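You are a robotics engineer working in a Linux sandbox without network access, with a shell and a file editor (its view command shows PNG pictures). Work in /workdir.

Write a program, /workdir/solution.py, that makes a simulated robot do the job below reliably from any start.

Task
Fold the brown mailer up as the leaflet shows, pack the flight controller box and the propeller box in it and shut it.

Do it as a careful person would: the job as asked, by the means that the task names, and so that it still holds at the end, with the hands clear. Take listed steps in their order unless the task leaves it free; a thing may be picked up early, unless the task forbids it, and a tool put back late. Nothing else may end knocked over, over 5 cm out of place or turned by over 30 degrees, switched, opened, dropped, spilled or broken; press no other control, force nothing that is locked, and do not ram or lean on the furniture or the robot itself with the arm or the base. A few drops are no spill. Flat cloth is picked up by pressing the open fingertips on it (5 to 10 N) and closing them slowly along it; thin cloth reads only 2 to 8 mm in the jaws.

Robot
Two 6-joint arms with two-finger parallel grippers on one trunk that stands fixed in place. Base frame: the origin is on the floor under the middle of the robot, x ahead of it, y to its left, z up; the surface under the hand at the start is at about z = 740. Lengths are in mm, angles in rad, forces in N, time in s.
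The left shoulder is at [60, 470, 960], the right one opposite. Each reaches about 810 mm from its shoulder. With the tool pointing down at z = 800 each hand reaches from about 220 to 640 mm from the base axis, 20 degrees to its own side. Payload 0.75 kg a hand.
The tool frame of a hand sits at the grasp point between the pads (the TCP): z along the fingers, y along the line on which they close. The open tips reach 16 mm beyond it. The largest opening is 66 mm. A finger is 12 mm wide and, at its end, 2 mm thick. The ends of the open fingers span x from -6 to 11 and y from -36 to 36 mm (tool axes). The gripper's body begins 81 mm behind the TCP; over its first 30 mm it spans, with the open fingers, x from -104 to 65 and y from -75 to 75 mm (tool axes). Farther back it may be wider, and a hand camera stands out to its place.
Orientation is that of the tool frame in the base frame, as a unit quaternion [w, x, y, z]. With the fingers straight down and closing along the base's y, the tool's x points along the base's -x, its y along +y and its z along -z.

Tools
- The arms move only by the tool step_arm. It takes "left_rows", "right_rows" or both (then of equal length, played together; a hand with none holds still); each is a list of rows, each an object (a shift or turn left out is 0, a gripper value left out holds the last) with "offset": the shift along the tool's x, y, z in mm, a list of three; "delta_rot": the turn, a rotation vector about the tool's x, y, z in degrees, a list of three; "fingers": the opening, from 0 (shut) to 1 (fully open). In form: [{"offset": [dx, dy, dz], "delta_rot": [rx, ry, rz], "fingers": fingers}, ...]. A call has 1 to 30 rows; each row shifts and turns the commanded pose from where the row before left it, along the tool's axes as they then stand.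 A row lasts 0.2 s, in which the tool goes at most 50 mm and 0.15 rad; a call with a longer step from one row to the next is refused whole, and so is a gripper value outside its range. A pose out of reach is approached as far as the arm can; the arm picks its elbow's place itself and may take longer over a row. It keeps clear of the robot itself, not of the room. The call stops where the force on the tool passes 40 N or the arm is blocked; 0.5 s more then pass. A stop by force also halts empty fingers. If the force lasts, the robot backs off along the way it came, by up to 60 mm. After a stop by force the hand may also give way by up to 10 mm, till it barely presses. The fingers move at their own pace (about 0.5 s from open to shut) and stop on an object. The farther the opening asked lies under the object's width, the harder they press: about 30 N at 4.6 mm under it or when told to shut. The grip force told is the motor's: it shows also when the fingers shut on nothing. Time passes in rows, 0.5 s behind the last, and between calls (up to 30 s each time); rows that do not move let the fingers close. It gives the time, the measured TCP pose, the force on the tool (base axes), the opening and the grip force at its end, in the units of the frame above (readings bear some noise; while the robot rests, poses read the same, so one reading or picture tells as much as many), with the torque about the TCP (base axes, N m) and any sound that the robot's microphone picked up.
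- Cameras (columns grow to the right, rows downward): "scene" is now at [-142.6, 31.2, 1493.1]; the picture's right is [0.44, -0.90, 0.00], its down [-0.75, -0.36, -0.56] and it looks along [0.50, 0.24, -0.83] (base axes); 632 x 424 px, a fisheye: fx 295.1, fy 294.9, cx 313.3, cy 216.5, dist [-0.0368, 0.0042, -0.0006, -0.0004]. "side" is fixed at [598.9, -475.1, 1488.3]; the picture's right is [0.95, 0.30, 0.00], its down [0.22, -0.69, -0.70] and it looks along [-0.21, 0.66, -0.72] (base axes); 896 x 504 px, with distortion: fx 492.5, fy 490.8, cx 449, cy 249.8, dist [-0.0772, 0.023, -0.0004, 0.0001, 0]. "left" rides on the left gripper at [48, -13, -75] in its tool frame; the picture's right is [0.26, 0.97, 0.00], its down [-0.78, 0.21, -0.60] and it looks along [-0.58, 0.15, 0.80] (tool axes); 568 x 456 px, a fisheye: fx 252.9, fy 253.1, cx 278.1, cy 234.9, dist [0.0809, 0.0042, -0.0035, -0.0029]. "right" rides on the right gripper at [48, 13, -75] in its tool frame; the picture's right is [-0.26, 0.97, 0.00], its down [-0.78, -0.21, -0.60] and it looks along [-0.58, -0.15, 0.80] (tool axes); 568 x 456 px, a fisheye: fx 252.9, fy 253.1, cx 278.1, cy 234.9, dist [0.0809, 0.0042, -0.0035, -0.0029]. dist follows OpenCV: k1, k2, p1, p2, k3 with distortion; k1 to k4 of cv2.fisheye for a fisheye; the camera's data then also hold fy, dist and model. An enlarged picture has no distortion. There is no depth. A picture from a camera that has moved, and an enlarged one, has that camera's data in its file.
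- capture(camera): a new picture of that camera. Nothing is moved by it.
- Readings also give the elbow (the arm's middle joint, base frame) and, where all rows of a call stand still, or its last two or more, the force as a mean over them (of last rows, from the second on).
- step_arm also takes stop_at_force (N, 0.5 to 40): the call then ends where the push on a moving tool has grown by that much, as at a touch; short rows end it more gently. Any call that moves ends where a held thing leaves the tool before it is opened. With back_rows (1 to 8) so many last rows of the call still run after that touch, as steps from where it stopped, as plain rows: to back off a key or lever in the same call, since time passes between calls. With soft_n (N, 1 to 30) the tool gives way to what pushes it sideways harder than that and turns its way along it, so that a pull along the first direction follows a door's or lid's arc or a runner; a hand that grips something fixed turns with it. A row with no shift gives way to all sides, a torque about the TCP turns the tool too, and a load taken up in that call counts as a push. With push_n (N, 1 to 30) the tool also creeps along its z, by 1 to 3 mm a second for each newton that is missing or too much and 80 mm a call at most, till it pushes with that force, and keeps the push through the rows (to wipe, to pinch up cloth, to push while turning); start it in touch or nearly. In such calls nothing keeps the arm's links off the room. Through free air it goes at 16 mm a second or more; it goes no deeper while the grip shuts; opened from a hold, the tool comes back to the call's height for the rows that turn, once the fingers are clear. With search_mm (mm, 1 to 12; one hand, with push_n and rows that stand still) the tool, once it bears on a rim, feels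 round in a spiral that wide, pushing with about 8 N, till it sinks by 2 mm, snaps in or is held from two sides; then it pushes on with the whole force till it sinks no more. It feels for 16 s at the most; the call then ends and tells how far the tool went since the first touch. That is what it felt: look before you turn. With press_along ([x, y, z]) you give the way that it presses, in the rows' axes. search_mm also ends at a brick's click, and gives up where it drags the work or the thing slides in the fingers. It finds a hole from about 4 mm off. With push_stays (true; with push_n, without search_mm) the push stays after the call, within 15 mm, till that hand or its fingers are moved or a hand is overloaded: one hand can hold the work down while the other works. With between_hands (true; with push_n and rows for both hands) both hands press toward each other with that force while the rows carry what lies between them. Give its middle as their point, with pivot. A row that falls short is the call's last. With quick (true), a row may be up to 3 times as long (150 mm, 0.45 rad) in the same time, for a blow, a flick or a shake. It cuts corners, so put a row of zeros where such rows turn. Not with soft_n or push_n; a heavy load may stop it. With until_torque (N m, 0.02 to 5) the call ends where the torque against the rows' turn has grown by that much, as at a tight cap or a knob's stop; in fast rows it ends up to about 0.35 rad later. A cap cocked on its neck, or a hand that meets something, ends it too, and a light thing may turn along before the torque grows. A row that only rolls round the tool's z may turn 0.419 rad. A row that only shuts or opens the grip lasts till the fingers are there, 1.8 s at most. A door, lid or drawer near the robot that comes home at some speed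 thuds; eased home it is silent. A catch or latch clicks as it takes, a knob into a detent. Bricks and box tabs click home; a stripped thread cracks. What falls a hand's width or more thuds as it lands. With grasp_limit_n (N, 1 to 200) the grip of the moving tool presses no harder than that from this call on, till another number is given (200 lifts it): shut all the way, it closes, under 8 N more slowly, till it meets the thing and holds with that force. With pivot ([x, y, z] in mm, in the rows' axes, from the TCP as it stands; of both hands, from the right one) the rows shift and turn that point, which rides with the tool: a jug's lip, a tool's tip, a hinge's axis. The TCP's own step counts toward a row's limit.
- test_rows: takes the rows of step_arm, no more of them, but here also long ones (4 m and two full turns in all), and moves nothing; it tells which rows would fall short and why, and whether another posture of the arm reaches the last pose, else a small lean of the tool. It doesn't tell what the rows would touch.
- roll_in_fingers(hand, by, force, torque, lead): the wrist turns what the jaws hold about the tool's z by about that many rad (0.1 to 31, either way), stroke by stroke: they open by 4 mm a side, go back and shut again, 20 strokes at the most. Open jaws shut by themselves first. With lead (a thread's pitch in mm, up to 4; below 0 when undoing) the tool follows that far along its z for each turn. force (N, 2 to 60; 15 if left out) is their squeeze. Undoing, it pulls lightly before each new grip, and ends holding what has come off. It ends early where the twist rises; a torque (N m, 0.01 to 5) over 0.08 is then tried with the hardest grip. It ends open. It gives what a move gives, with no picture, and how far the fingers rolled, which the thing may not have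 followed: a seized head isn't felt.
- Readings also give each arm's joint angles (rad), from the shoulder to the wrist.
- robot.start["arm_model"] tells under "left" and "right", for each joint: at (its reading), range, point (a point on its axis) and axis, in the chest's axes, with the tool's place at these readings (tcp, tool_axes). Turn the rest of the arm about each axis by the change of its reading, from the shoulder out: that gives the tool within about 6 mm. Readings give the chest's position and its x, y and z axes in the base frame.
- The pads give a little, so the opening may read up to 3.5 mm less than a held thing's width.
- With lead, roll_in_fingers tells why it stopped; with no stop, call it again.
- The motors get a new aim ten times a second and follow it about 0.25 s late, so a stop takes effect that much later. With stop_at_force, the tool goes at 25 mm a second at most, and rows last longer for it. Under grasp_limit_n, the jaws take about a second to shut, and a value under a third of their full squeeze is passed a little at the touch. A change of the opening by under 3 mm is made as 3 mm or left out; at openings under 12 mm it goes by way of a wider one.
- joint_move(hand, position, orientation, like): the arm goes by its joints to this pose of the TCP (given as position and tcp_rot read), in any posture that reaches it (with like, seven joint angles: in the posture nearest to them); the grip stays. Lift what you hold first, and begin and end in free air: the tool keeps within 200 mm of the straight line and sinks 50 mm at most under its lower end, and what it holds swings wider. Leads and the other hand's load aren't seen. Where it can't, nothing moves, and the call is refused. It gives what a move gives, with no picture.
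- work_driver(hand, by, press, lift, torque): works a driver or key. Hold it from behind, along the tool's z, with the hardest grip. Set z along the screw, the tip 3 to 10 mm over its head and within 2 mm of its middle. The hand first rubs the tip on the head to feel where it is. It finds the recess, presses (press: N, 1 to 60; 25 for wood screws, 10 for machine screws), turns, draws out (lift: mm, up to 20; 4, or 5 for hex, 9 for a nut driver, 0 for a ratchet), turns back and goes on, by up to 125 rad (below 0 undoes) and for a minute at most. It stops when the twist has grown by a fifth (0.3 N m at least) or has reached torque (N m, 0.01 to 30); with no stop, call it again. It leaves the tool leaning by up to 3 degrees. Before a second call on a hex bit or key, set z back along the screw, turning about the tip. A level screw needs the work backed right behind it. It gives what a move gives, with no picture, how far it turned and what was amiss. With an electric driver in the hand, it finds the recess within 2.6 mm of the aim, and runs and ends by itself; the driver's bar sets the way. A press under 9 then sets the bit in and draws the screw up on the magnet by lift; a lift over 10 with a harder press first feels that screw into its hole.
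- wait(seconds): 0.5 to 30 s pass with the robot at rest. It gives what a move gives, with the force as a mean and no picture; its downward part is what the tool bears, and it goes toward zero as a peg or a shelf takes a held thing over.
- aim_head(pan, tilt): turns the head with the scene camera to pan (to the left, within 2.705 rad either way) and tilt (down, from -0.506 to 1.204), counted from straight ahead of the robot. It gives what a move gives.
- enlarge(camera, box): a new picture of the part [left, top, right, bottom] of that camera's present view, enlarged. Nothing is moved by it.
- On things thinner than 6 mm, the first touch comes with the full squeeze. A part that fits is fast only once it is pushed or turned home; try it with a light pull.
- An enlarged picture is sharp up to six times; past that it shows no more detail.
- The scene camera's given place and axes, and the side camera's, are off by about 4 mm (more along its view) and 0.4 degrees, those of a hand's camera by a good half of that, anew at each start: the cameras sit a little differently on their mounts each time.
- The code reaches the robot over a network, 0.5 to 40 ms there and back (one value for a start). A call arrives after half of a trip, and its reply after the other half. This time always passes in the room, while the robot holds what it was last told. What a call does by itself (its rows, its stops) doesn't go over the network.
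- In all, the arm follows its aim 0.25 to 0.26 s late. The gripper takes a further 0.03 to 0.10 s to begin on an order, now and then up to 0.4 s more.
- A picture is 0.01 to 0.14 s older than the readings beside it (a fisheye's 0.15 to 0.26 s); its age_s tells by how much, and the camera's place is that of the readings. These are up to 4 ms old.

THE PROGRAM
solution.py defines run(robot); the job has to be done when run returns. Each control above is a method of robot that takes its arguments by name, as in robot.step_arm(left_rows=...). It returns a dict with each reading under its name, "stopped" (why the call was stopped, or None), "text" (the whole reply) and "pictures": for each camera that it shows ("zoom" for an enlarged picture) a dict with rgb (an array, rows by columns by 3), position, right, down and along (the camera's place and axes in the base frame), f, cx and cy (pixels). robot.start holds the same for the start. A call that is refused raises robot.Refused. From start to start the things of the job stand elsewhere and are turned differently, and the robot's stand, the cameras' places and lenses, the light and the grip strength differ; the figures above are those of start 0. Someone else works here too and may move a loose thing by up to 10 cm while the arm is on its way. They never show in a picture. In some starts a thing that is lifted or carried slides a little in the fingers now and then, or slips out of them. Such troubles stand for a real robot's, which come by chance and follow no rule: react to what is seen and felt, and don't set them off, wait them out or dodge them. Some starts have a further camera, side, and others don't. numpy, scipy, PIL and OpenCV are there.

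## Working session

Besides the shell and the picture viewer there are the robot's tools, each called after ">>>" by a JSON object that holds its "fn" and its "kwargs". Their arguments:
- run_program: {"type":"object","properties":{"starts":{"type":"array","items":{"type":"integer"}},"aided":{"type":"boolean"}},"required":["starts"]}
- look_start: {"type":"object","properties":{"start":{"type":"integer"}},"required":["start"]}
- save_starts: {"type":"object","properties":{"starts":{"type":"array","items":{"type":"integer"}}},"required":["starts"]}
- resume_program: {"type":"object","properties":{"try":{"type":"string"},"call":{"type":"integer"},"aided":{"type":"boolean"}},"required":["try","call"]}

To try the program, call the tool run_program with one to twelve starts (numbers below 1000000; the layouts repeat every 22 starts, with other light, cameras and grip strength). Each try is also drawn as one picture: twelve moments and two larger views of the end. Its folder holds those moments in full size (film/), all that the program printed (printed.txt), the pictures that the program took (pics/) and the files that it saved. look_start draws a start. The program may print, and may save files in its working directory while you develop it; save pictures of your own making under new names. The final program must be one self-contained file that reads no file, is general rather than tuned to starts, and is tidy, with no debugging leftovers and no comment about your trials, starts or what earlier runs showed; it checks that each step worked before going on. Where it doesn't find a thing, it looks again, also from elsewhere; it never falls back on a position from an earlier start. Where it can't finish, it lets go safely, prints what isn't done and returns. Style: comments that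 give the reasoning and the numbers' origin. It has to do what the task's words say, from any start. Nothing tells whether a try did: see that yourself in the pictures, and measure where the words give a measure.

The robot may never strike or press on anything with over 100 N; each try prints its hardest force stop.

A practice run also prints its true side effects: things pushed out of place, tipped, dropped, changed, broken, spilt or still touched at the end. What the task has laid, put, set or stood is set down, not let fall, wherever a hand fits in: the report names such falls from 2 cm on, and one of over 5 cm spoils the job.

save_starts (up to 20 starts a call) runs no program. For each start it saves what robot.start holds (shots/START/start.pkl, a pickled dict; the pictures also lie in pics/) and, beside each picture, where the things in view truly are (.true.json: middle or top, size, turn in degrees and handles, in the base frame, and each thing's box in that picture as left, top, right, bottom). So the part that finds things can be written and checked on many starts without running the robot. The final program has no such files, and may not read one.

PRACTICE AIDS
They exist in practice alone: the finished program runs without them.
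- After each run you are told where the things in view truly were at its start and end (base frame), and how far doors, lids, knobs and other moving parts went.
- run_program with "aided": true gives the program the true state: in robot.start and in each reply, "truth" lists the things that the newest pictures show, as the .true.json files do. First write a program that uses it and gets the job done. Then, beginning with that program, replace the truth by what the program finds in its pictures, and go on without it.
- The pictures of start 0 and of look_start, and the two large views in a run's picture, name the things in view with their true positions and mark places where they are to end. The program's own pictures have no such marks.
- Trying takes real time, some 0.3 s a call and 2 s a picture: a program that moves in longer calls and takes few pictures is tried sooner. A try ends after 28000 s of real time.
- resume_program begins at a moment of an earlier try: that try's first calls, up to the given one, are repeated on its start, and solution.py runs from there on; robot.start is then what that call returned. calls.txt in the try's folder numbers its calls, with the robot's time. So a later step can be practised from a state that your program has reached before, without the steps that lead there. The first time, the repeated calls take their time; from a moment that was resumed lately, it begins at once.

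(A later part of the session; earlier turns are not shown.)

```bash
cd /workdir && ls src dev bak | head -80 && wc -l src/*.py && cat src/a_geom.py src/b_arm.py
```

```text
bak:
src_0055
src_2345

dev:
b.sh
cal.pkl
cam.py
dry.py
e1.py
e2.py
e3.py
e4.py
flat.py
geo0.py
grip.py
h.py
id1.py
id2.py
id3.py
id4.py
id5.py
id6.py
id7.py
lay.py
lib.py
lib2.py
mk.sh
mont.py
p1.py
p2.py
p3.py
p4.py
p5.py
p6.py
plan.py
prim.py
r.sh
sim.py
t0.py
t1.py
t2.py
t3.py
t4.py
t5.py
ts.py
v.sh
v1.py
v2.py
vt.py

src:
a_geom.py
b_arm.py
c_card.py
d_eyes.py
e_work.py
f_fold.py
   70 src/a_geom.py
  210 src/b_arm.py
   95 src/c_card.py
  321 src/d_eyes.py
  123 src/e_work.py
  203 src/f_fold.py
 1022 total
import re

import numpy as np
import cv2
from scipy.ndimage import gaussian_filter, map_coordinates
from scipy.spatial.transform import Rotation

# ---------------------------------------------------------------------------------------------
# Small geometry helpers. Lengths are in mm; angles that describe the card or a hand's attitude
# are in degrees, joint angles in rad.
# ---------------------------------------------------------------------------------------------
X, Y, Z = np.eye(3)
TABLE = 740.0


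class Trouble(Exception):
    """A step did not work and cannot be put right."""


class Snag(Trouble):
    """A step did not work this time. The hands draw back, and it is tried again."""


def vec(*numbers):
    return np.array(numbers, float)


def unit(v):
    return v / np.linalg.norm(v)


def cos(degrees):
    return np.cos(np.radians(degrees))


def sin(degrees):
    return np.sin(np.radians(degrees))


def wrap(degrees):
    return (degrees + 180) % 360 - 180


def blend(at, table):
    """Linear interpolation in a table that maps numbers to tuples."""
    return tuple(np.interp(at, list(table), column) for column in zip(*table.values()))


def turn(rotvec):
    """Rotation matrix of a rotation vector in rad (Rodrigues)."""
    x, y, z = rotvec
    a = np.sqrt(x * x + y * y + z * z) + 1e-12
    k = np.array([[0, -z, y], [z, 0, -x], [-y, x, 0]]) / a
    return np.eye(3) + np.sin(a) * k + (1 - np.cos(a)) * k @ k


def about(axis, degrees):
    return turn(axis * np.radians(degrees))


def rotvec_of(matrix):
    return Rotation.from_matrix(matrix).as_rotvec()


def attitude(azimuth, lean, spin):
    """Tool axes for a hand whose body leans by `lean` from the vertical toward `azimuth`.
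    Before it leans, its fingers point down and its camera lies toward `spin`."""
    upright = about(Z, spin) @ np.diag([1.0, -1.0, -1.0])
    return about(vec(-sin(azimuth), cos(azimuth), 0), lean) @ upright


# ---------------------------------------------------------------------------------------------
# The arms. All poses are those of the point midway between the fingertips.
# ---------------------------------------------------------------------------------------------
TIP = 16.0                                  # fingertips beyond the TCP
OPEN = 66.0                                 # largest opening
UPPER_ARM, FOREARM, HAND = vec(60, 0, 300), 300.0, 200.0 + TIP   # from robot.start["arm_model"]
# Joints: waist, shoulder, elbow, forearm roll, wrist pitch, wrist spin. The elbow and the wrist
# pitch are kept bent one way, which makes the inverse kinematics unique.
JOINT_RANGE = np.array([[-3.0, 3.0], [-1.8, 1.205], [0.3, 3.08], [-3.0, 3.0], [0.12, 2.17], [-3.02, 3.02]])
# The joints are springs with friction, and they sag. These figures (N m/rad; mrad; mrad per N m
# of gravity torque) come from comparing commanded with read joint angles.
STIFFNESS = vec(58, 330, 180, 40, 110, 10)
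DRAG, DRAG_UNDER_LOAD = vec(4.5, 0.3, 5.4, 2, 1.7, 3.8), vec(0, 1.4, 0.5, 0, 0, 0)
SAG = vec(0, 1.6, 1.7, 0, 5.8, 0)


class Pose:
    """A waypoint: fingertip place, tool axes, opening (None keeps it) and the force to exert."""

    def __init__(self, place, axes, gap=None, force=(0, 0, 0)):
        self.place, self.axes, self.gap = np.array(place, float), axes, gap
        self.force = np.array(force, float)


class Arm:
    """Kinematics of one arm, its calibration, and what it has last been told."""

    def __init__(self, name, reading):
        self.name, self.side = name, (1 if name == "right" else -1)
        self.shoulder = vec(60, -470 * self.side, 960)
        self.zero = np.zeros(6)             # true joint angles less the read ones
        self.restart(reading)

    def chain(self, q):
        """Fingertip place, tool axes, Jacobian and gravity torques at the joint angles q."""
        waist = turn(Z * self.side * q[0])
        upper = waist @ turn(Y * q[1])
        elbow = self.shoulder + upper @ UPPER_ARM
        fore = upper @ turn(Y * q[2]) @ turn(Z * self.side * q[3])
        wrist = elbow + FOREARM * fore[:, 2]
        axes = fore @ turn(Y * q[4]) @ turn(Z * self.side * q[5])
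        tip = wrist + HAND * axes[:, 2]
        spins = np.array([self.side * Z, waist[:, 1], waist[:, 1],
                          self.side * fore[:, 2], fore[:, 1], self.side * axes[:, 2]])
        pivots = np.array([self.shoulder, self.shoulder, elbow, wrist, wrist, wrist])
        jacobian = np.hstack([np.cross(spins, tip - pivots), spins]).T
        lifts = np.cross(spins, Z)
        torque = np.zeros(6)
        for joints, place, weight in ((2, elbow, 4), (3, wrist, 8), (6, wrist + 100 * axes[:, 2], 9)):
            torque[:joints] += weight * np.sum(lifts * (place - pivots), axis=1)[:joints] / 1000
        return tip, axes, jacobian, torque

    def solve(self, place, axes):
        """Joint angles that give this pose, or None if it is too far off."""
        d = place - HAND * axes[:, 2] - self.shoulder
        upper, crook = np.linalg.norm(UPPER_ARM), np.arctan2(UPPER_ARM[0], UPPER_ARM[2])
        c = (d @ d - upper ** 2 - FOREARM ** 2) / (2 * upper * FOREARM)
        if abs(c) > 1:
            return None
        bend, waist = np.arccos(c), np.arctan2(d[1], d[0])
        shoulder = (np.arctan2(np.hypot(d[0], d[1]), d[2]) - crook
                    - np.arctan2(FOREARM * np.sin(bend), upper + FOREARM * c))
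        m = (turn(Z * waist) @ turn(Y * (shoulder + bend + crook))).T @ axes
        return vec(self.side * waist, shoulder, bend + crook, self.side * np.arctan2(m[1, 2], m[0, 2]),
                   np.arccos(np.clip(m[2, 2], -1, 1)), self.side * np.arctan2(m[2, 1], -m[2, 0]))

    def joints_for(self, place, axes, margin=0.0):
        """Joint readings that put the hand truly at this pose, or None if it is out of reach."""
        q = self.solve(place, axes)
        if q is None:
            return None
        q = q - self.zero
        inside = np.all(q > JOINT_RANGE[:, 0] + margin) and np.all(q < JOINT_RANGE[:, 1] - margin)
        return q if inside else None

    def read_pose(self, reading):
        w, x, y, z = reading[self.name + "_tcp_rot"]
        axes = Rotation.from_quat([x, y, z, w]).as_matrix()
        return np.array(reading[self.name + "_position"]) + TIP * axes[:, 2], axes

    def read_joints(self, reading):
        """The joint angles, refined by the pose reading, which is given with more digits."""
        q = np.delete(reading[self.name + "_joint angles"], 2)
        place, axes = self.read_pose(reading)
        tip, tool, jacobian, _ = self.chain(q)
        miss = np.r_[place - tip, 200 * rotvec_of(axes @ tool.T)]
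        jacobian = jacobian * vec(1, 1, 1, 200, 200, 200)[:, None]
        return q + np.linalg.solve(jacobian.T @ jacobian + 400 * np.eye(6), jacobian.T @ miss)

    def true_pose(self, q):
        return self.chain(q + self.zero)[:2]

    def restart(self, reading):
        """Take the hand's present pose as the one that it was told to go to."""
        self.q, self.play, self.force = self.read_joints(reading), np.zeros(6), np.zeros(3)
        self.command = self.read_pose(reading)

    def aim(self):
        """The pose to command so that the soft joints come to rest at self.q and push with self.force."""
        _, _, jacobian, torque = self.chain(self.q)
        lead = (DRAG + DRAG_UNDER_LOAD * np.abs(torque)) * self.play - SAG * torque
        lead = lead + jacobian[:3].T @ self.force / STIFFNESS
        return self.chain(self.q + lead / 1000)[:2]

    def row_to(self, q, force, gap):
        """The row of step_arm that takes the hand on to the joint angles q."""
        # A joint's friction turns round as soon as it is driven 2 mrad the other way.
        drive = q - self.q + self.chain(q)[2][:3].T @ (force - self.force) / STIFFNESS / 1000
        self.q, self.force, self.play = q, force, np.clip(self.play + drive / 0.002, -1, 1)
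        (from_place, from_axes), (place, axes) = self.command, self.aim()
        self.command = place, axes
        shift = place - TIP * axes[:, 2] - from_place + TIP * from_axes[:, 2]
        row = {"offset": (from_axes.T @ shift).tolist(),
               "delta_rot": np.degrees(rotvec_of(from_axes.T @ axes)).tolist()}
        if gap is not None:
            row["fingers"] = float(np.clip(gap / OPEN, 0, 1))
        return row

    def trim(self, reading):
        """In free air, what the hand is off its aim is an error in our record of the command."""
        place, axes = self.read_pose(reading)
        want_place, want_axes = self.chain(self.q)[:2]
        slip = axes @ want_axes.T
        self.command = place + slip @ (self.command[0] - want_place), slip @ self.command[1]
        self.q = self.read_joints(reading)

    def way_to(self, pose, shares):
        """Joint angles along a straight line to the pose. In a large turn the tool's attitude follows
        the joints, so that none of them is wound past its stop."""
        start, start_axes = self.true_pose(self.q)
        end = self.joints_for(pose.place, pose.axes)
        swing = rotvec_of(pose.axes @ start_axes.T)
        way = []
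        for share in shares if end is not None else ():
            between = self.q + share * (end - self.q)
            by_joints = np.abs(end - self.q)[3:].max() > 0.8
            axes = self.true_pose(between)[1] if by_joints else turn(share * swing) @ start_axes
            q = self.joints_for(start + share * (pose.place - start), axes)
            way.append(q if q is not None else between)
        if not way:
            raise Trouble(f"the {self.name} hand cannot reach {np.round(pose.place)}")
        return way


class Hands:
    """Moves both arms along waypoints that are given in the base frame."""

    def __init__(self, robot):
        self.robot, self.reading = robot, robot.start
        self.left, self.right = Arm("left", robot.start), Arm("right", robot.start)

    def other(self, arm):
        return self.left if arm is self.right else self.right

    def where(self, arm):
        """The true pose of the hand, from the last reading."""
        return arm.true_pose(arm.read_joints(self.reading))

    def gap(self, arm):
        return self.reading[arm.name + "_finger_gap"]

    def wait(self, seconds):
        self.reading = self.robot.wait(seconds=seconds)

    def move(self, paths, step=32.0, trim=(), again=3, **options):
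        """paths maps arms to lists of waypoints, which the arms pass in step with each other; step is
        the travel per row (0.2 s). The arms in trim end in free air."""
        rows, heading_for = {arm: [] for arm in paths}, []
        for k in range(max(map(len, paths.values()))):
            goals = {arm: path[min(k, len(path) - 1)] for arm, path in paths.items()}
            count = max(self.rows_needed(arm, goal, step) for arm, goal in goals.items())
            shares = np.arange(1, count + 1) / count
            heading_for += [k] * count
            for arm, goal in goals.items():
                before = arm.force
                for share, q in zip(shares, arm.way_to(goal, shares)):
                    rows[arm].append(arm.row_to(q, before + share * (goal.force - before), goal.gap))
        for first in range(0, len(heading_for), 30):    # a call takes 30 rows
            part = {arm.name + "_rows": rows[arm][first:first + 30] for arm in rows}
            self.reading = self.robot.step_arm(**part, **options)
            why = self.reading["stopped"]
            if why:
                # After a stop, both arms are told to stay where they are, so a holding hand goes slack.
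                holding = {arm: [Pose(*arm.true_pose(arm.q), force=arm.force)]
                           for arm in (self.left, self.right) if arm not in paths and arm.force.any()}
                self.left.restart(self.reading)
                self.right.restart(self.reading)
                if "left the tool" not in why or not again:
                    raise Snag(why)
                # Card that merely passes between the fingers is taken for a thing that was let slip.
                if holding:
                    self.move(holding)
                k = heading_for[min(first + int(re.search(r"row (\d+)", why)[1]), len(heading_for)) - 1]
                rest = {arm: path[min(k, len(path) - 1):] for arm, path in paths.items()}
                return self.move(rest, step, trim, again - 1, **options)
        for arm in trim:
            arm.trim(self.reading)

    @staticmethod
    def rows_needed(arm, goal, step):
        """Rows of at most `step` mm, 0.11 rad and 5 N leave room for the lead within a row's limits.
        No joint turns more than 0.2 rad in a row, so that the robot keeps the posture that we reckon with."""
        way = [arm.q] + arm.way_to(goal, np.arange(1, 9) / 8)
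        poses = [arm.chain(q)[:2] for q in way]
        need = max(np.linalg.norm(goal.force - arm.force) / 5, 8 * np.abs(np.diff(way, axis=0)).max() / 0.2)
        for (p0, r0), (p1, r1) in zip(poses, poses[1:]):
            need = max(need, 8 * np.linalg.norm(p1 - p0) / step, 8 * np.linalg.norm(rotvec_of(r1 @ r0.T)) / 0.11)
        return max(1, int(np.ceil(need - 0.05)))
```

```bash
cd /workdir && cat src/c_card.py src/e_work.py src/f_fold.py
```

```text
# ---------------------------------------------------------------------------------------------
# The mailer. Its frame has the origin on the table under the middle of the base, x to the right,
# y toward the lid and z up. The outlines were measured in enlarged pictures of the flat blank.
# ---------------------------------------------------------------------------------------------
CARD = 2.8                                  # thickness; the creases lie in its middle
WALL_Y, EAR_X, SIDE_X, WING_X = 56.5, 90.0, 93.3, 82.3     # creases on the flat blank
LID_Y, FLAP_Y, TOP_X, INNER_X = 119.4, 229.0, 156.4, 163.1
EAR_END, INNER_END, WING_END, FLAP_END = 142.5, 224.0, 136.0, 286.0
HEIGHT = LID_Y - WALL_Y


class Panel:
    """A flat piece of the blank: the panel that it hangs on, its crease and its outline."""

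    def __init__(self, parent, crease_at, outward, outline):
        self.parent, self.pivot = parent, vec(*crease_at, CARD / 2)
        self.axis = np.cross(vec(*outward, 0), Z)       # a positive turn folds it up and inward
        self.outline = np.array(outline, float)


def blank():
    def mirrored(half):
        return half + [(-x, y) for x, y in reversed(half)]

    panels = {
        "base": Panel(None, (0, 0), (0, 0), mirrored([(SIDE_X, -WALL_Y), (SIDE_X, WALL_Y)])),
        "front": Panel("base", (0, -WALL_Y), (0, -1), mirrored(
            [(3, -109.9), (7, -112.4), (10, -LID_Y), (EAR_X, -LID_Y), (EAR_X, -WALL_Y)])),
        "back": Panel("base", (0, WALL_Y), (0, 1), mirrored([(EAR_X, WALL_Y), (EAR_X, LID_Y)])),
        "lid": Panel("back", (0, LID_Y), (0, 1), mirrored([(WING_X, LID_Y), (WING_X, FLAP_Y)])),
        "flap": Panel("lid", (0, FLAP_Y), (0, 1), mirrored(
            [(77.5, FLAP_Y), (77.5, 262), (75.7, 271), (70.5, 279), (62.7, 284), (53.5, FLAP_END)])),
    }
    ear = [(EAR_X, 59.8), (138.5, 59.8), (EAR_END, 64), (EAR_END, 101.7), (117, 115.8), (EAR_X, 117.5)]
    inner = [(INNER_X, 54), (INNER_END, 51.2), (INNER_END, 40), (227.3, 38), (227.3, 20), (INNER_END, 18.5)]
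    wing = [(WING_X, 122.5), (92, 124), (102, 129.5), (115, 141), (127, 155), (WING_END, 168.5),
            (WING_END, 203.5), (WING_X, 222.5)]
    for side, s in (("left", -1), ("right", 1)):
        def add(name, parent, x, outline):
            panels[f"{side} {name}"] = Panel(parent, (s * x, 0), (s, 0), [(s * u, v) for u, v in outline])

        add("front ear", "front", EAR_X, [(x, -y) for x, y in ear])
        add("back ear", "back", EAR_X, ear)
        add("outer", "base", SIDE_X, [(SIDE_X, -58), (TOP_X, -58), (TOP_X, 58), (SIDE_X, 58)])
        add("top", side + " outer", TOP_X, [(TOP_X, -54.2), (INNER_X, -54.2), (INNER_X, 54.2), (TOP_X, 54.2)])
        add("inner", side + " top", INNER_X, inner + [(x, -y) for x, y in reversed(inner)])
        add("wing", "lid", WING_X, wing)
    return panels


PANELS = blank()
CREASES = [name for name in PANELS if name != "base"]


def carried_by(name):
    return [name] + [far for child in CREASES if PANELS[child].parent == name for far in carried_by(child)]


CARRIED = {name: carried_by(name) for name in CREASES}      # the panels that turn with each crease


class Mailer:
    """Where the mailer lies and how far each crease is folded."""

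    def __init__(self, x, y, heading, angles=None):
        self.origin, self.heading = vec(x, y, TABLE), heading   # heading: where its x axis points
        self.angles = dict.fromkeys(CREASES, 0.0) | (angles or {})

    @property
    def axes(self):
        return about(Z, self.heading)

    def local(self, place):
        return self.axes.T @ (place - self.origin)

    def pose(self, place, axes, gap=None, force=(0, 0, 0)):
        """A waypoint that is given in the mailer's frame."""
        frame = self.axes
        return Pose(self.origin + frame @ place, frame @ axes, gap, frame @ np.array(force, float))

    def panel_frames(self):
        """For each panel the rotation and shift that take it from the flat blank to the base frame."""
        frames = {"base": (self.axes, self.origin)}
        for name in CREASES:
            panel = PANELS[name]
            rotation, shift = frames[panel.parent]
            fold = about(panel.axis, self.angles[name])
            frames[name] = rotation @ fold, shift + rotation @ (panel.pivot - fold @ panel.pivot)
        return frames

    def corners(self):
        """Each panel's outline in the base frame."""
        return {name: np.c_[PANELS[name].outline, np.full(len(PANELS[name].outline), CARD / 2)] @ rotation.T + shift
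                for name, (rotation, shift) in self.panel_frames().items()}


# ---------------------------------------------------------------------------------------------
# Working on the mailer. Places are given in its frame and written for the right hand; the left
# hand mirrors them. A stance is (azimuth, lean, spin) as in attitude().
# ---------------------------------------------------------------------------------------------
# Both hands reach all of the blank here, and it stays on the table and clear of the battery packs.
HOME = Mailer(372, 90, -90)
AWAY = (400, -50, 240), (-30, 10, -90)      # where a hand waits, out of the head camera's view
BESIDE = (235, 0, 120)                      # here a hand can turn any way without touching the standing lid
# Poses from which the hand cameras see the blank with all joints of the wrist turned differently.
SURVEY = (((150, 0, 120), (-30, 5, 0)), ((110, -10, 65), (-20, 35, 85)), ((130, 60, 90), (10, 30, 40)),
          ((120, 20, 75), (-70, 25, -90)), ((110, 40, 70), (15, 48, -100)), ((110, 90, 80), (-35, 25, -150)))
# Places on the blank, well inside a panel, where a fingertip can press.
PRESS_SPOTS = np.array([(side * x, y, 0.0) for side in (-1, 1) for x, y in (
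    (125, -25), (125, 0), (125, 25), (192, 0), (60, 0), (0, -85), (60, -88), (0, 88), (60, 88), (0, 170), (50, 170))])


class Worker:
    def __init__(self, hands, eyes):
        self.hands, self.eyes = hands, eyes
        self.left, self.right = self.arms = hands.left, hands.right

    @property
    def mailer(self):
        return self.eyes.mailer

    def at(self, arm, place, stance, gap=0.0, force=(0, 0, 0), finger=0, frame=None):
        """A waypoint. With finger = +1 or -1, place is that of the fingertip on that side of the tool's
        y axis, not of the middle between the two."""
        mirror = vec(arm.side, 1, 1)
        axes = attitude(*stance) if isinstance(stance, tuple) else stance
        place = np.array(place, float) - finger * axes[:, 1] * gap / 2
        axes = mirror[:, None] * axes * vec(1, arm.side, 1)
        return (frame or self.mailer).pose(place * mirror, axes, gap, np.array(force, float) * mirror)

    def tip(self, arm, finger=0):
        """Where the hand, or one fingertip, truly is, in the terms of at()."""
        place, axes = self.hands.where(arm)
        mirror = vec(arm.side, 1, 1)
        return self.mailer.local(place + finger * arm.side * axes[:, 1] * self.hands.gap(arm) / 2) * mirror

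    def go(self, arm, path, step=32.0, free=False):
        return self.hands.move({arm: path}, step, trim=[arm] if free else [])

    def stance_now(self, arm):
        """The tool axes that the hand was last told, in the terms of at()."""
        return vec(arm.side, 1, 1)[:, None] * (self.mailer.axes.T @ arm.true_pose(arm.q)[1]) * vec(1, arm.side, 1)

    def leave(self, arm, *places):
        """Draw the hand back by way of these places to its own side, without turning it."""
        axes, gap = self.stance_now(arm), self.hands.gap(arm)
        self.go(arm, [self.at(arm, place, axes, gap) for place in (*places, BESIDE)], 24, free=True)

    def come(self, arm, stance, gap, *places):
        """Turn the hand while it is beside the mailer, then bring it in by way of these places."""
        self.go(arm, [self.at(arm, place, stance, gap) for place in (BESIDE, *places)], 28, free=True)

    def go_away(self, *arms):
        self.hands.move({arm: [self.at(arm, *AWAY, OPEN, frame=HOME)] for arm in arms}, trim=arms)

    def survey(self):
        """Find the blank and calibrate both arms on it."""
        for _ in range(3):
            self.go_away(*self.arms)
            if not self.eyes.find_blank():
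                continue
            views = [self.eyes.head_view(self.mailer.origin + self.mailer.axes @ vec(0, 70, 0), 250)]
            for place, stance in SURVEY:
                self.hands.move({arm: [self.at(arm, place, stance, OPEN, frame=HOME)] for arm in self.arms},
                                trim=self.arms)
                self.hands.wait(0.6)        # the arm settles, and a picture is up to 0.26 s old
                views += [self.eyes.hand_view(arm) for arm in self.arms]
            if self.eyes.calibrate(views):
                return
        raise Trouble("the flat mailer was not found")

    def align(self):
        """Slide the blank to HOME, by 90 mm and 30 degrees at a time. Rubber grips card better than card
        grips the table, so the blank follows two fingertips that press on it far apart."""
        stances = {arm: attitude(-120 * arm.side, 28, 180) for arm in self.arms}
        for _ in range(9):
            self.go_away(*self.arms)
            self.eyes.look()
            start = self.mailer
            shift, swing = HOME.origin - start.origin, wrap(HOME.heading - start.heading)
            trace("align", shift, swing)
            if np.linalg.norm(shift) < 8 and abs(swing) < 2.5:
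                return
            shift, swing = shift * min(1, 90 / np.linalg.norm(shift)), np.clip(swing, -30, 30)

            def carried(spot, share):
                return start.origin + share * shift + spot @ about(Z, start.heading + share * swing).T

            halfway = carried(PRESS_SPOTS, 0.5)
            spots = {arm: PRESS_SPOTS[np.argmin(np.linalg.norm(halfway - wish, axis=1))]
                     for arm, wish in ((self.left, vec(385, 245, TABLE)), (self.right, vec(385, -35, TABLE)))}

            def poses(share, height, lead=dict.fromkeys(self.arms, 0), rows=1):
                return {arm: [Pose(carried(spots[arm], share) + height * Z + lead[arm], stances[arm], 0)] * rows
                        for arm in self.arms}

            self.hands.move(poses(0, 60))
            self.hands.move(poses(0, 10), 16, trim=self.arms)
            self.hands.move(poses(0, 10, rows=7), push_n=6)
            self.hands.move(poses(0.5, 10), 4, push_n=6)
            self.hands.move(poses(1, 10), 4, push_n=6)
            # The soft arms trail by up to 25 mm. They make that up, and are eased before they lift.
            lag = {arm: (carried(spots[arm], 1) - self.hands.where(arm)[0]) * vec(1, 1, 0) for arm in self.arms}
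            trace("lag", list(lag.values()))
            self.hands.move(poses(1, 10, lag, rows=2), 4, push_n=6)
            self.hands.move(poses(1, 10), 8, push_n=6)
            self.hands.move(poses(1, 80), 12, trim=self.arms)
        raise Trouble("the flat mailer does not slide into reach")

    def hold(self, arm, x, y, stance, newtons=18, brace=(0, 0, 0)):
        """Press the card down with shut fingers, which hover 10 mm over the spot."""
        self.go(arm, [self.at(arm, (x, y, CARD + 1), stance, force=(0, 0, -8))], 5)
        touch = self.tip(arm)
        trace("hold", touch)
        if abs(touch[2] - CARD - 1) > 5:
            raise Trouble("the holding hand did not come down on the card")
        self.go(arm, [self.at(arm, touch, stance, force=vec(0, 0, -newtons) + brace)])


PRYING = (0, 11, -90)                       # the lean keeps the inner finger off the card
CREASE_MOMENT = 0.95                        # N mm per mm of length that a crease takes while it is folded


class Folder(Worker):
    """The folding steps. A crease springs back by four tenths of the angle that it was bent to, so
    walls and ears are folded nearly flat for a few seconds and then stand square by themselves."""

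    def pry(self, arm, crease, reach, degrees, attempt):
        """Raise a flat panel, which ends `reach` mm beyond its crease. No finger gets under
        it, so the outer fingertip stands on the table, pushes against the panel's edge and takes it along by
        friction. Too light a foot climbs the edge, too heavy a one sticks to the table: attempts differ."""
        down, push = ((3, 7), (5, 9), (2, 6), (7, 11))[attempt % 4]

        def pose(radius, angle, force, lift=0.0):
            return self.at(arm, crease + radius * (X * cos(angle) + Z * sin(angle)) + lift * Z, PRYING, 50, force, -1)

        self.go(arm, [pose(reach + 8, 0, 0 * Z, 40), pose(reach + 8, 0, 0 * Z, 11)], 16, free=True)
        self.go(arm, [pose(reach + 8, 0, -4 * Z)], 4)
        crease = vec(crease[0], crease[1], self.tip(arm, -1)[2])
        self.go(arm, [pose(reach + 8, 0, -down * Z - 2 * X), pose(reach, 0, -down * Z - push * X)], 3)
        trace("edge", crease[2], self.tip(arm, -1) - reach * X - crease)
        radius = self.tip(arm, -1)[0] - crease[0]
        self.go(arm, [pose(radius, a, Z - np.interp(degrees - a, (-6, 12), (0, 5)) * (X * cos(a) + Z * sin(a)))
                      for a in (0, 3, *np.linspace(8, degrees, 8))], 7)
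        self.go(arm, [pose(reach + 22, a, 0 * Z) for a in (degrees - 5, 25)], 16, free=True)

    def raise_wall(self, wall, attempt=0):
        """The left hand folds the front or the back wall over while the right one holds the blank.
        One fingertip keeps the blank from turning only if it stands roughly in line with the push."""
        arm, holder, end, low = self.left, self.right, 1 if wall == "back" else -1, (0, 60, -90)
        if wall == "back":
            # The lid goes on from this wall, so the hand turns along and keeps it between its fingers.
            stances = {0: low, 25: (3, 71, -68), 60: (9, 77, -28), 100: (33, 63, 28), 130: (55, 49, 50), 165: (60, 47, 51)}
            holding, way_in, near, far = (-72, 39, 42), [(170, -20, 80), (50, -15, 45)], (70, 145), (20, -20)
            handle, crease, reach = "left wing", vec(WING_X, 176, 0), WING_END - WING_X
        else:
            stances = {0: low, 30: (-12, 64, -125), 60: (-22, 58, -158), 125: (-25, 56, -160), 160: (-26, 51, -161)}
            holding, way_in, near, far = (-40, 12, 85), [(170, -20, 100), (40, -20, 90)], (25, -22), (25, 24)
            handle, crease, reach = "left front ear", vec(EAR_X, -76, 0), EAR_END - EAR_X

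        def behind(angle, x, radius, load):
            """The lower finger behind the wall. Past 134 degrees the ears' roots bear on the base."""
            along, inward = vec(0, end * cos(angle), sin(angle)), vec(0, -end * sin(angle), cos(angle))
            place = vec(x, end * WALL_Y, 0) + radius * along + np.interp(angle, (0, 45), (2, -2)) * inward
            gap = OPEN if wall == "back" else np.interp(angle, (100, 130), (OPEN, 30))
            force = CREASE_MOMENT * 180 / radius * inward - np.interp(angle, (125, 158), (0, 13)) * Z
            return self.at(arm, place, blend(angle, stances), gap, load * force, finger=-1)

        def swing(start, stop, x, loads, radius=53):
            count = int(abs(stop - start) / 9) + 2
            self.go(arm, [behind(angle, x, radius, load) for angle, load
                          in zip(np.linspace(start, stop, count), np.linspace(*loads, count))], 12)

        def step_back():
            self.go(holder, [self.at(holder, (*spot, 16), holding) for spot in (near, far)], 16, free=True)
            self.hold(holder, *far, holding)

        self.come(holder, holding, 0, *way_in, (*near, 13))
        self.hold(holder, *near, holding)
        self.come(arm, PRYING, 50)
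        for attempt in range(5):
            self.pry(arm, crease, reach, 50, attempt)
            self.go(arm, [self.at(arm, (180, crease[1], 40), PRYING, 50, finger=-1)], 20, free=True)
            self.eyes.look({handle: 15})
            if self.mailer.angles[handle] > 10:
                break
        else:
            raise Trouble(f"the {wall} wall cannot be pried off the table")
        # The lower finger slips under the pried panel like a spatula. It would wedge under the wall, so
        # it first lifts the wall by that panel, and goes further in once the wall stays ajar.
        if wall == "back":
            step_back()
            self.go(arm, [self.at(arm, (160, 180, 14), low, OPEN, finger=-1)], 20, free=True)
            self.go(arm, [self.at(arm, (x, 180, 5), low, OPEN, finger=-1) for x in (145, 108)], 8)
            swing(6, 96, 108, (1, 1), 123)
            check("96")
            swing(85, 40, 110, (0.5, 0), 123)
            self.go(arm, [behind(36, 165, 123, 0), behind(36, 165, 53, 0), behind(36, 66, 53, 0)], 16, free=True)
            check("behind")
            swing(45, 110, 66, (0.6, 1))
        else:
            self.go(arm, [self.at(arm, (160, -100, 14), low, OPEN, finger=-1)], 20, free=True)
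            self.go(arm, [self.at(arm, place, low, OPEN, finger=-1)
                          for place in ((150, -100, 5), (125, -104, 5), (100, -107, 6), (76, -108, 7))], 8)
            swing(10, 75, 79, (1, 1))
            check("75")
            swing(65, 15, 82, (0.5, 0))
            self.go(arm, [behind(12, 66, 53, 0)], 8, free=True)
            step_back()
            swing(20, 110, 66, (0.6, 1))
        check('110')
        swing(115, 158, 66, (1, 1))
        self.hands.wait(10)
        check("158")
        swing(150, 75, 66, (0.7, 0))
        self.go(arm, [behind(70, 190, 53, 0)])
        self.leave(arm)
        self.leave(holder, (*far, 13), *way_in[::-1])
        self.eyes.look({wall: 88, handle: 1} | ({"lid": -10} if wall == "back" else {"right front ear": -5}))

    def fold_back_wall(self):
        self.raise_wall("back")

    def fold_front_wall(self):
        self.raise_wall("front")

    def fold_ear(self, arm, wall):
        """Shut fingers come in low from the side and take the ear round until it nearly meets its wall."""
        end = 1 if wall == "back" else -1
        stances = {"back": {20: (8, 56, -22), 95: (-3, 51, -19), 170: (-20, 55, -33)},
                   "front": {20: (-8, 56, -35), 95: (0, 51, -25), 170: (21, 55, -19)}}[wall]
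        height = 22                         # low down, where the wall gives least
        root = vec(EAR_X, end * (WALL_Y + height / np.tan(np.radians(self.mailer.angles[wall]))), height)

        def pose(angle, radius=42, load=0, lift=0):
            along, inward = vec(cos(angle), -end * sin(angle), 0), vec(-sin(angle), -end * cos(angle), 0)
            place = root + radius * along + np.interp(angle, (90, 150), (-4, 0)) * inward + lift * Z
            return self.at(arm, place, blend(angle, stances), 0, load * CREASE_MOMENT * 58 / radius * inward)

        self.go(arm, [pose(10, 72, lift=20), pose(-20, 68, lift=14), pose(-26, lift=6)], 20, free=True)
        self.go(arm, [pose(angle, load=1) for angle in range(-10, 171, 10)], 10)
        self.hands.wait(1)
        self.go(arm, [pose(angle) for angle in (150, 130, 110, 90, 70)] + [pose(40, 60), pose(25, 72, lift=20)], 14)

    def fold_ears(self):
        for arm in self.arms:
            holder, beside = self.hands.other(arm), (0, 20, -90)
            self.come(holder, beside, 0, (180, 0, 35), (140, 0, 13))
            self.hold(holder, 140, 0, beside, 20)
            self.come(arm, (8, 56, -22), 0, (190, 50, 50))
            self.fold_ear(arm, "back")
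            self.fold_ear(arm, "front")
            self.leave(arm)
            if arm is self.right:
                self.stand_walls(arm)
            self.leave(holder, (143, 0, 15), (180, 0, 35))
        self.eyes.look({"front": 86, "back": 86} | {f"{side} {end} ear": 92 for side in ("left", "right") for end in ("front", "back")})

    def stand_walls(self, arm):
        """A worked crease stays anywhere within 17 degrees, and folding the ears has pushed the walls to
        the outer end of that range. There the ears would stand in the way of the side walls' tops."""
        def pose(place, stance):
            return self.at(arm, place, stance, 0, force=(0, 0, 0))

        stance = (18, 56, -20)
        self.come(arm, stance, 0, (165, 135, 105))
        lid = self.mailer.angles["lid"]
        self.go(arm, [pose(vec(120, WALL_Y + 3, 0) + HEIGHT * vec(0, cos(a), sin(a)) + 66 * vec(0, cos(a + lid), sin(a + lid)), stance)
                      for a in (54, 70, 82, 91, 91, 80)] + [pose((165, 85, 125), stance)], 10)
        self.leave(arm)
        self.come(arm, PRYING, 0, (110, -92, 90))
        self.go(arm, [pose((60, y, z), PRYING) for y, z in ((-92, 80), (-92, 48), (-59, 48), (-59, 48), (-72, 48), (-75, 90))], 10)
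        self.leave(arm, (150, -60, 110))

    def roll_side(self, arm, attempt=0):
        """Raise the outer wall, roll the inner one over the ears and pinch the two together."""
        holder, holding = self.hands.other(arm), (0, 8, 55)
        stances = {20: (5, 40, -90), 100: (5, 33, -90), 160: (5, 30, -90), 165: (-50, 19, -90), 225: (-75, 21, -88),
                   270: (-86, 22, -85)}
        self.come(holder, holding, 0, (170, -15, 100), (40, -15, 90), (40, -10, 13))
        self.hold(holder, 40, -10, holding, 17)
        self.come(arm, PRYING, 50)
        self.pry(arm, vec((TOP_X + INNER_X) / 2, 0, 0), INNER_END - (TOP_X + INNER_X) / 2, 62, attempt)
        check("pried")
        raised, rolled = 0, 22

        def pose(angle, gap, finger, radius=44, load=1):
            """A fingertip behind the inner wall, which has turned by this angle in all."""
            outer = np.clip(angle - max(rolled, 35), raised, 90)
            place = vec(SIDE_X, 0, CARD / 2)
            for length, toward in ((HEIGHT, outer), (INNER_X - TOP_X, (outer + angle) / 2), (radius, angle), (2, angle - 90)):
                place += length * vec(cos(toward), 0, sin(toward))
            force = load * (1.2 if outer < 90 else CREASE_MOMENT * 108 / radius) * vec(-sin(angle), 0, cos(angle))
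            return self.at(arm, place, blend(angle, stances), min(OPEN, SIDE_X + 3 - place[0]) if gap is None else gap,
                           force, finger)

        start = raised + rolled - 14
        self.go(arm, [pose(start, 50, -1, 85, 0)], 20, free=True)
        self.go(arm, [pose(start, 50, -1, 52, 0)] + [pose(angle, 50, -1) for angle in np.linspace(start + 8, 160, 15)], 8)
        check("160")
        # The inner finger takes over, so that the outer one can come down behind the outer wall.
        self.go(arm, [pose(160, gap, -1) for gap in (25, 0, 0)] + [pose(165, gap, 1) for gap in (0, 15, 30, 45, 55, 55)], 8)
        self.go(arm, [pose(angle, None, 1) for angle in range(180, 231, 10)], 6)
        check("230")
        self.go(arm, [pose(angle, None, 1) for angle in range(240, 261, 5)], 4)
        check("260")
        pinch = vec(EAR_X, 0, 20)
        self.go(arm, [self.at(arm, pinch, stances[270], gap) for gap in (13, 9, 0, 0, 0, 0, 0)])
        check("pinch")
        self.go(arm, [self.at(arm, pinch, stances[270], 30)] * 3)
        self.leave(arm, pinch + vec(0, -10, 70), (150, -20, 110))
        self.leave(holder, (40, -10, 15), (40, -15, 90), (170, -15, 100))
        check("rolled")
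        self.eyes.look({f"{arm.name} {part}": 90 for part in ("outer", "top", "inner")})

    def roll_left(self):
        self.roll_side(self.left)

    def roll_right(self):
        self.roll_side(self.right)
```

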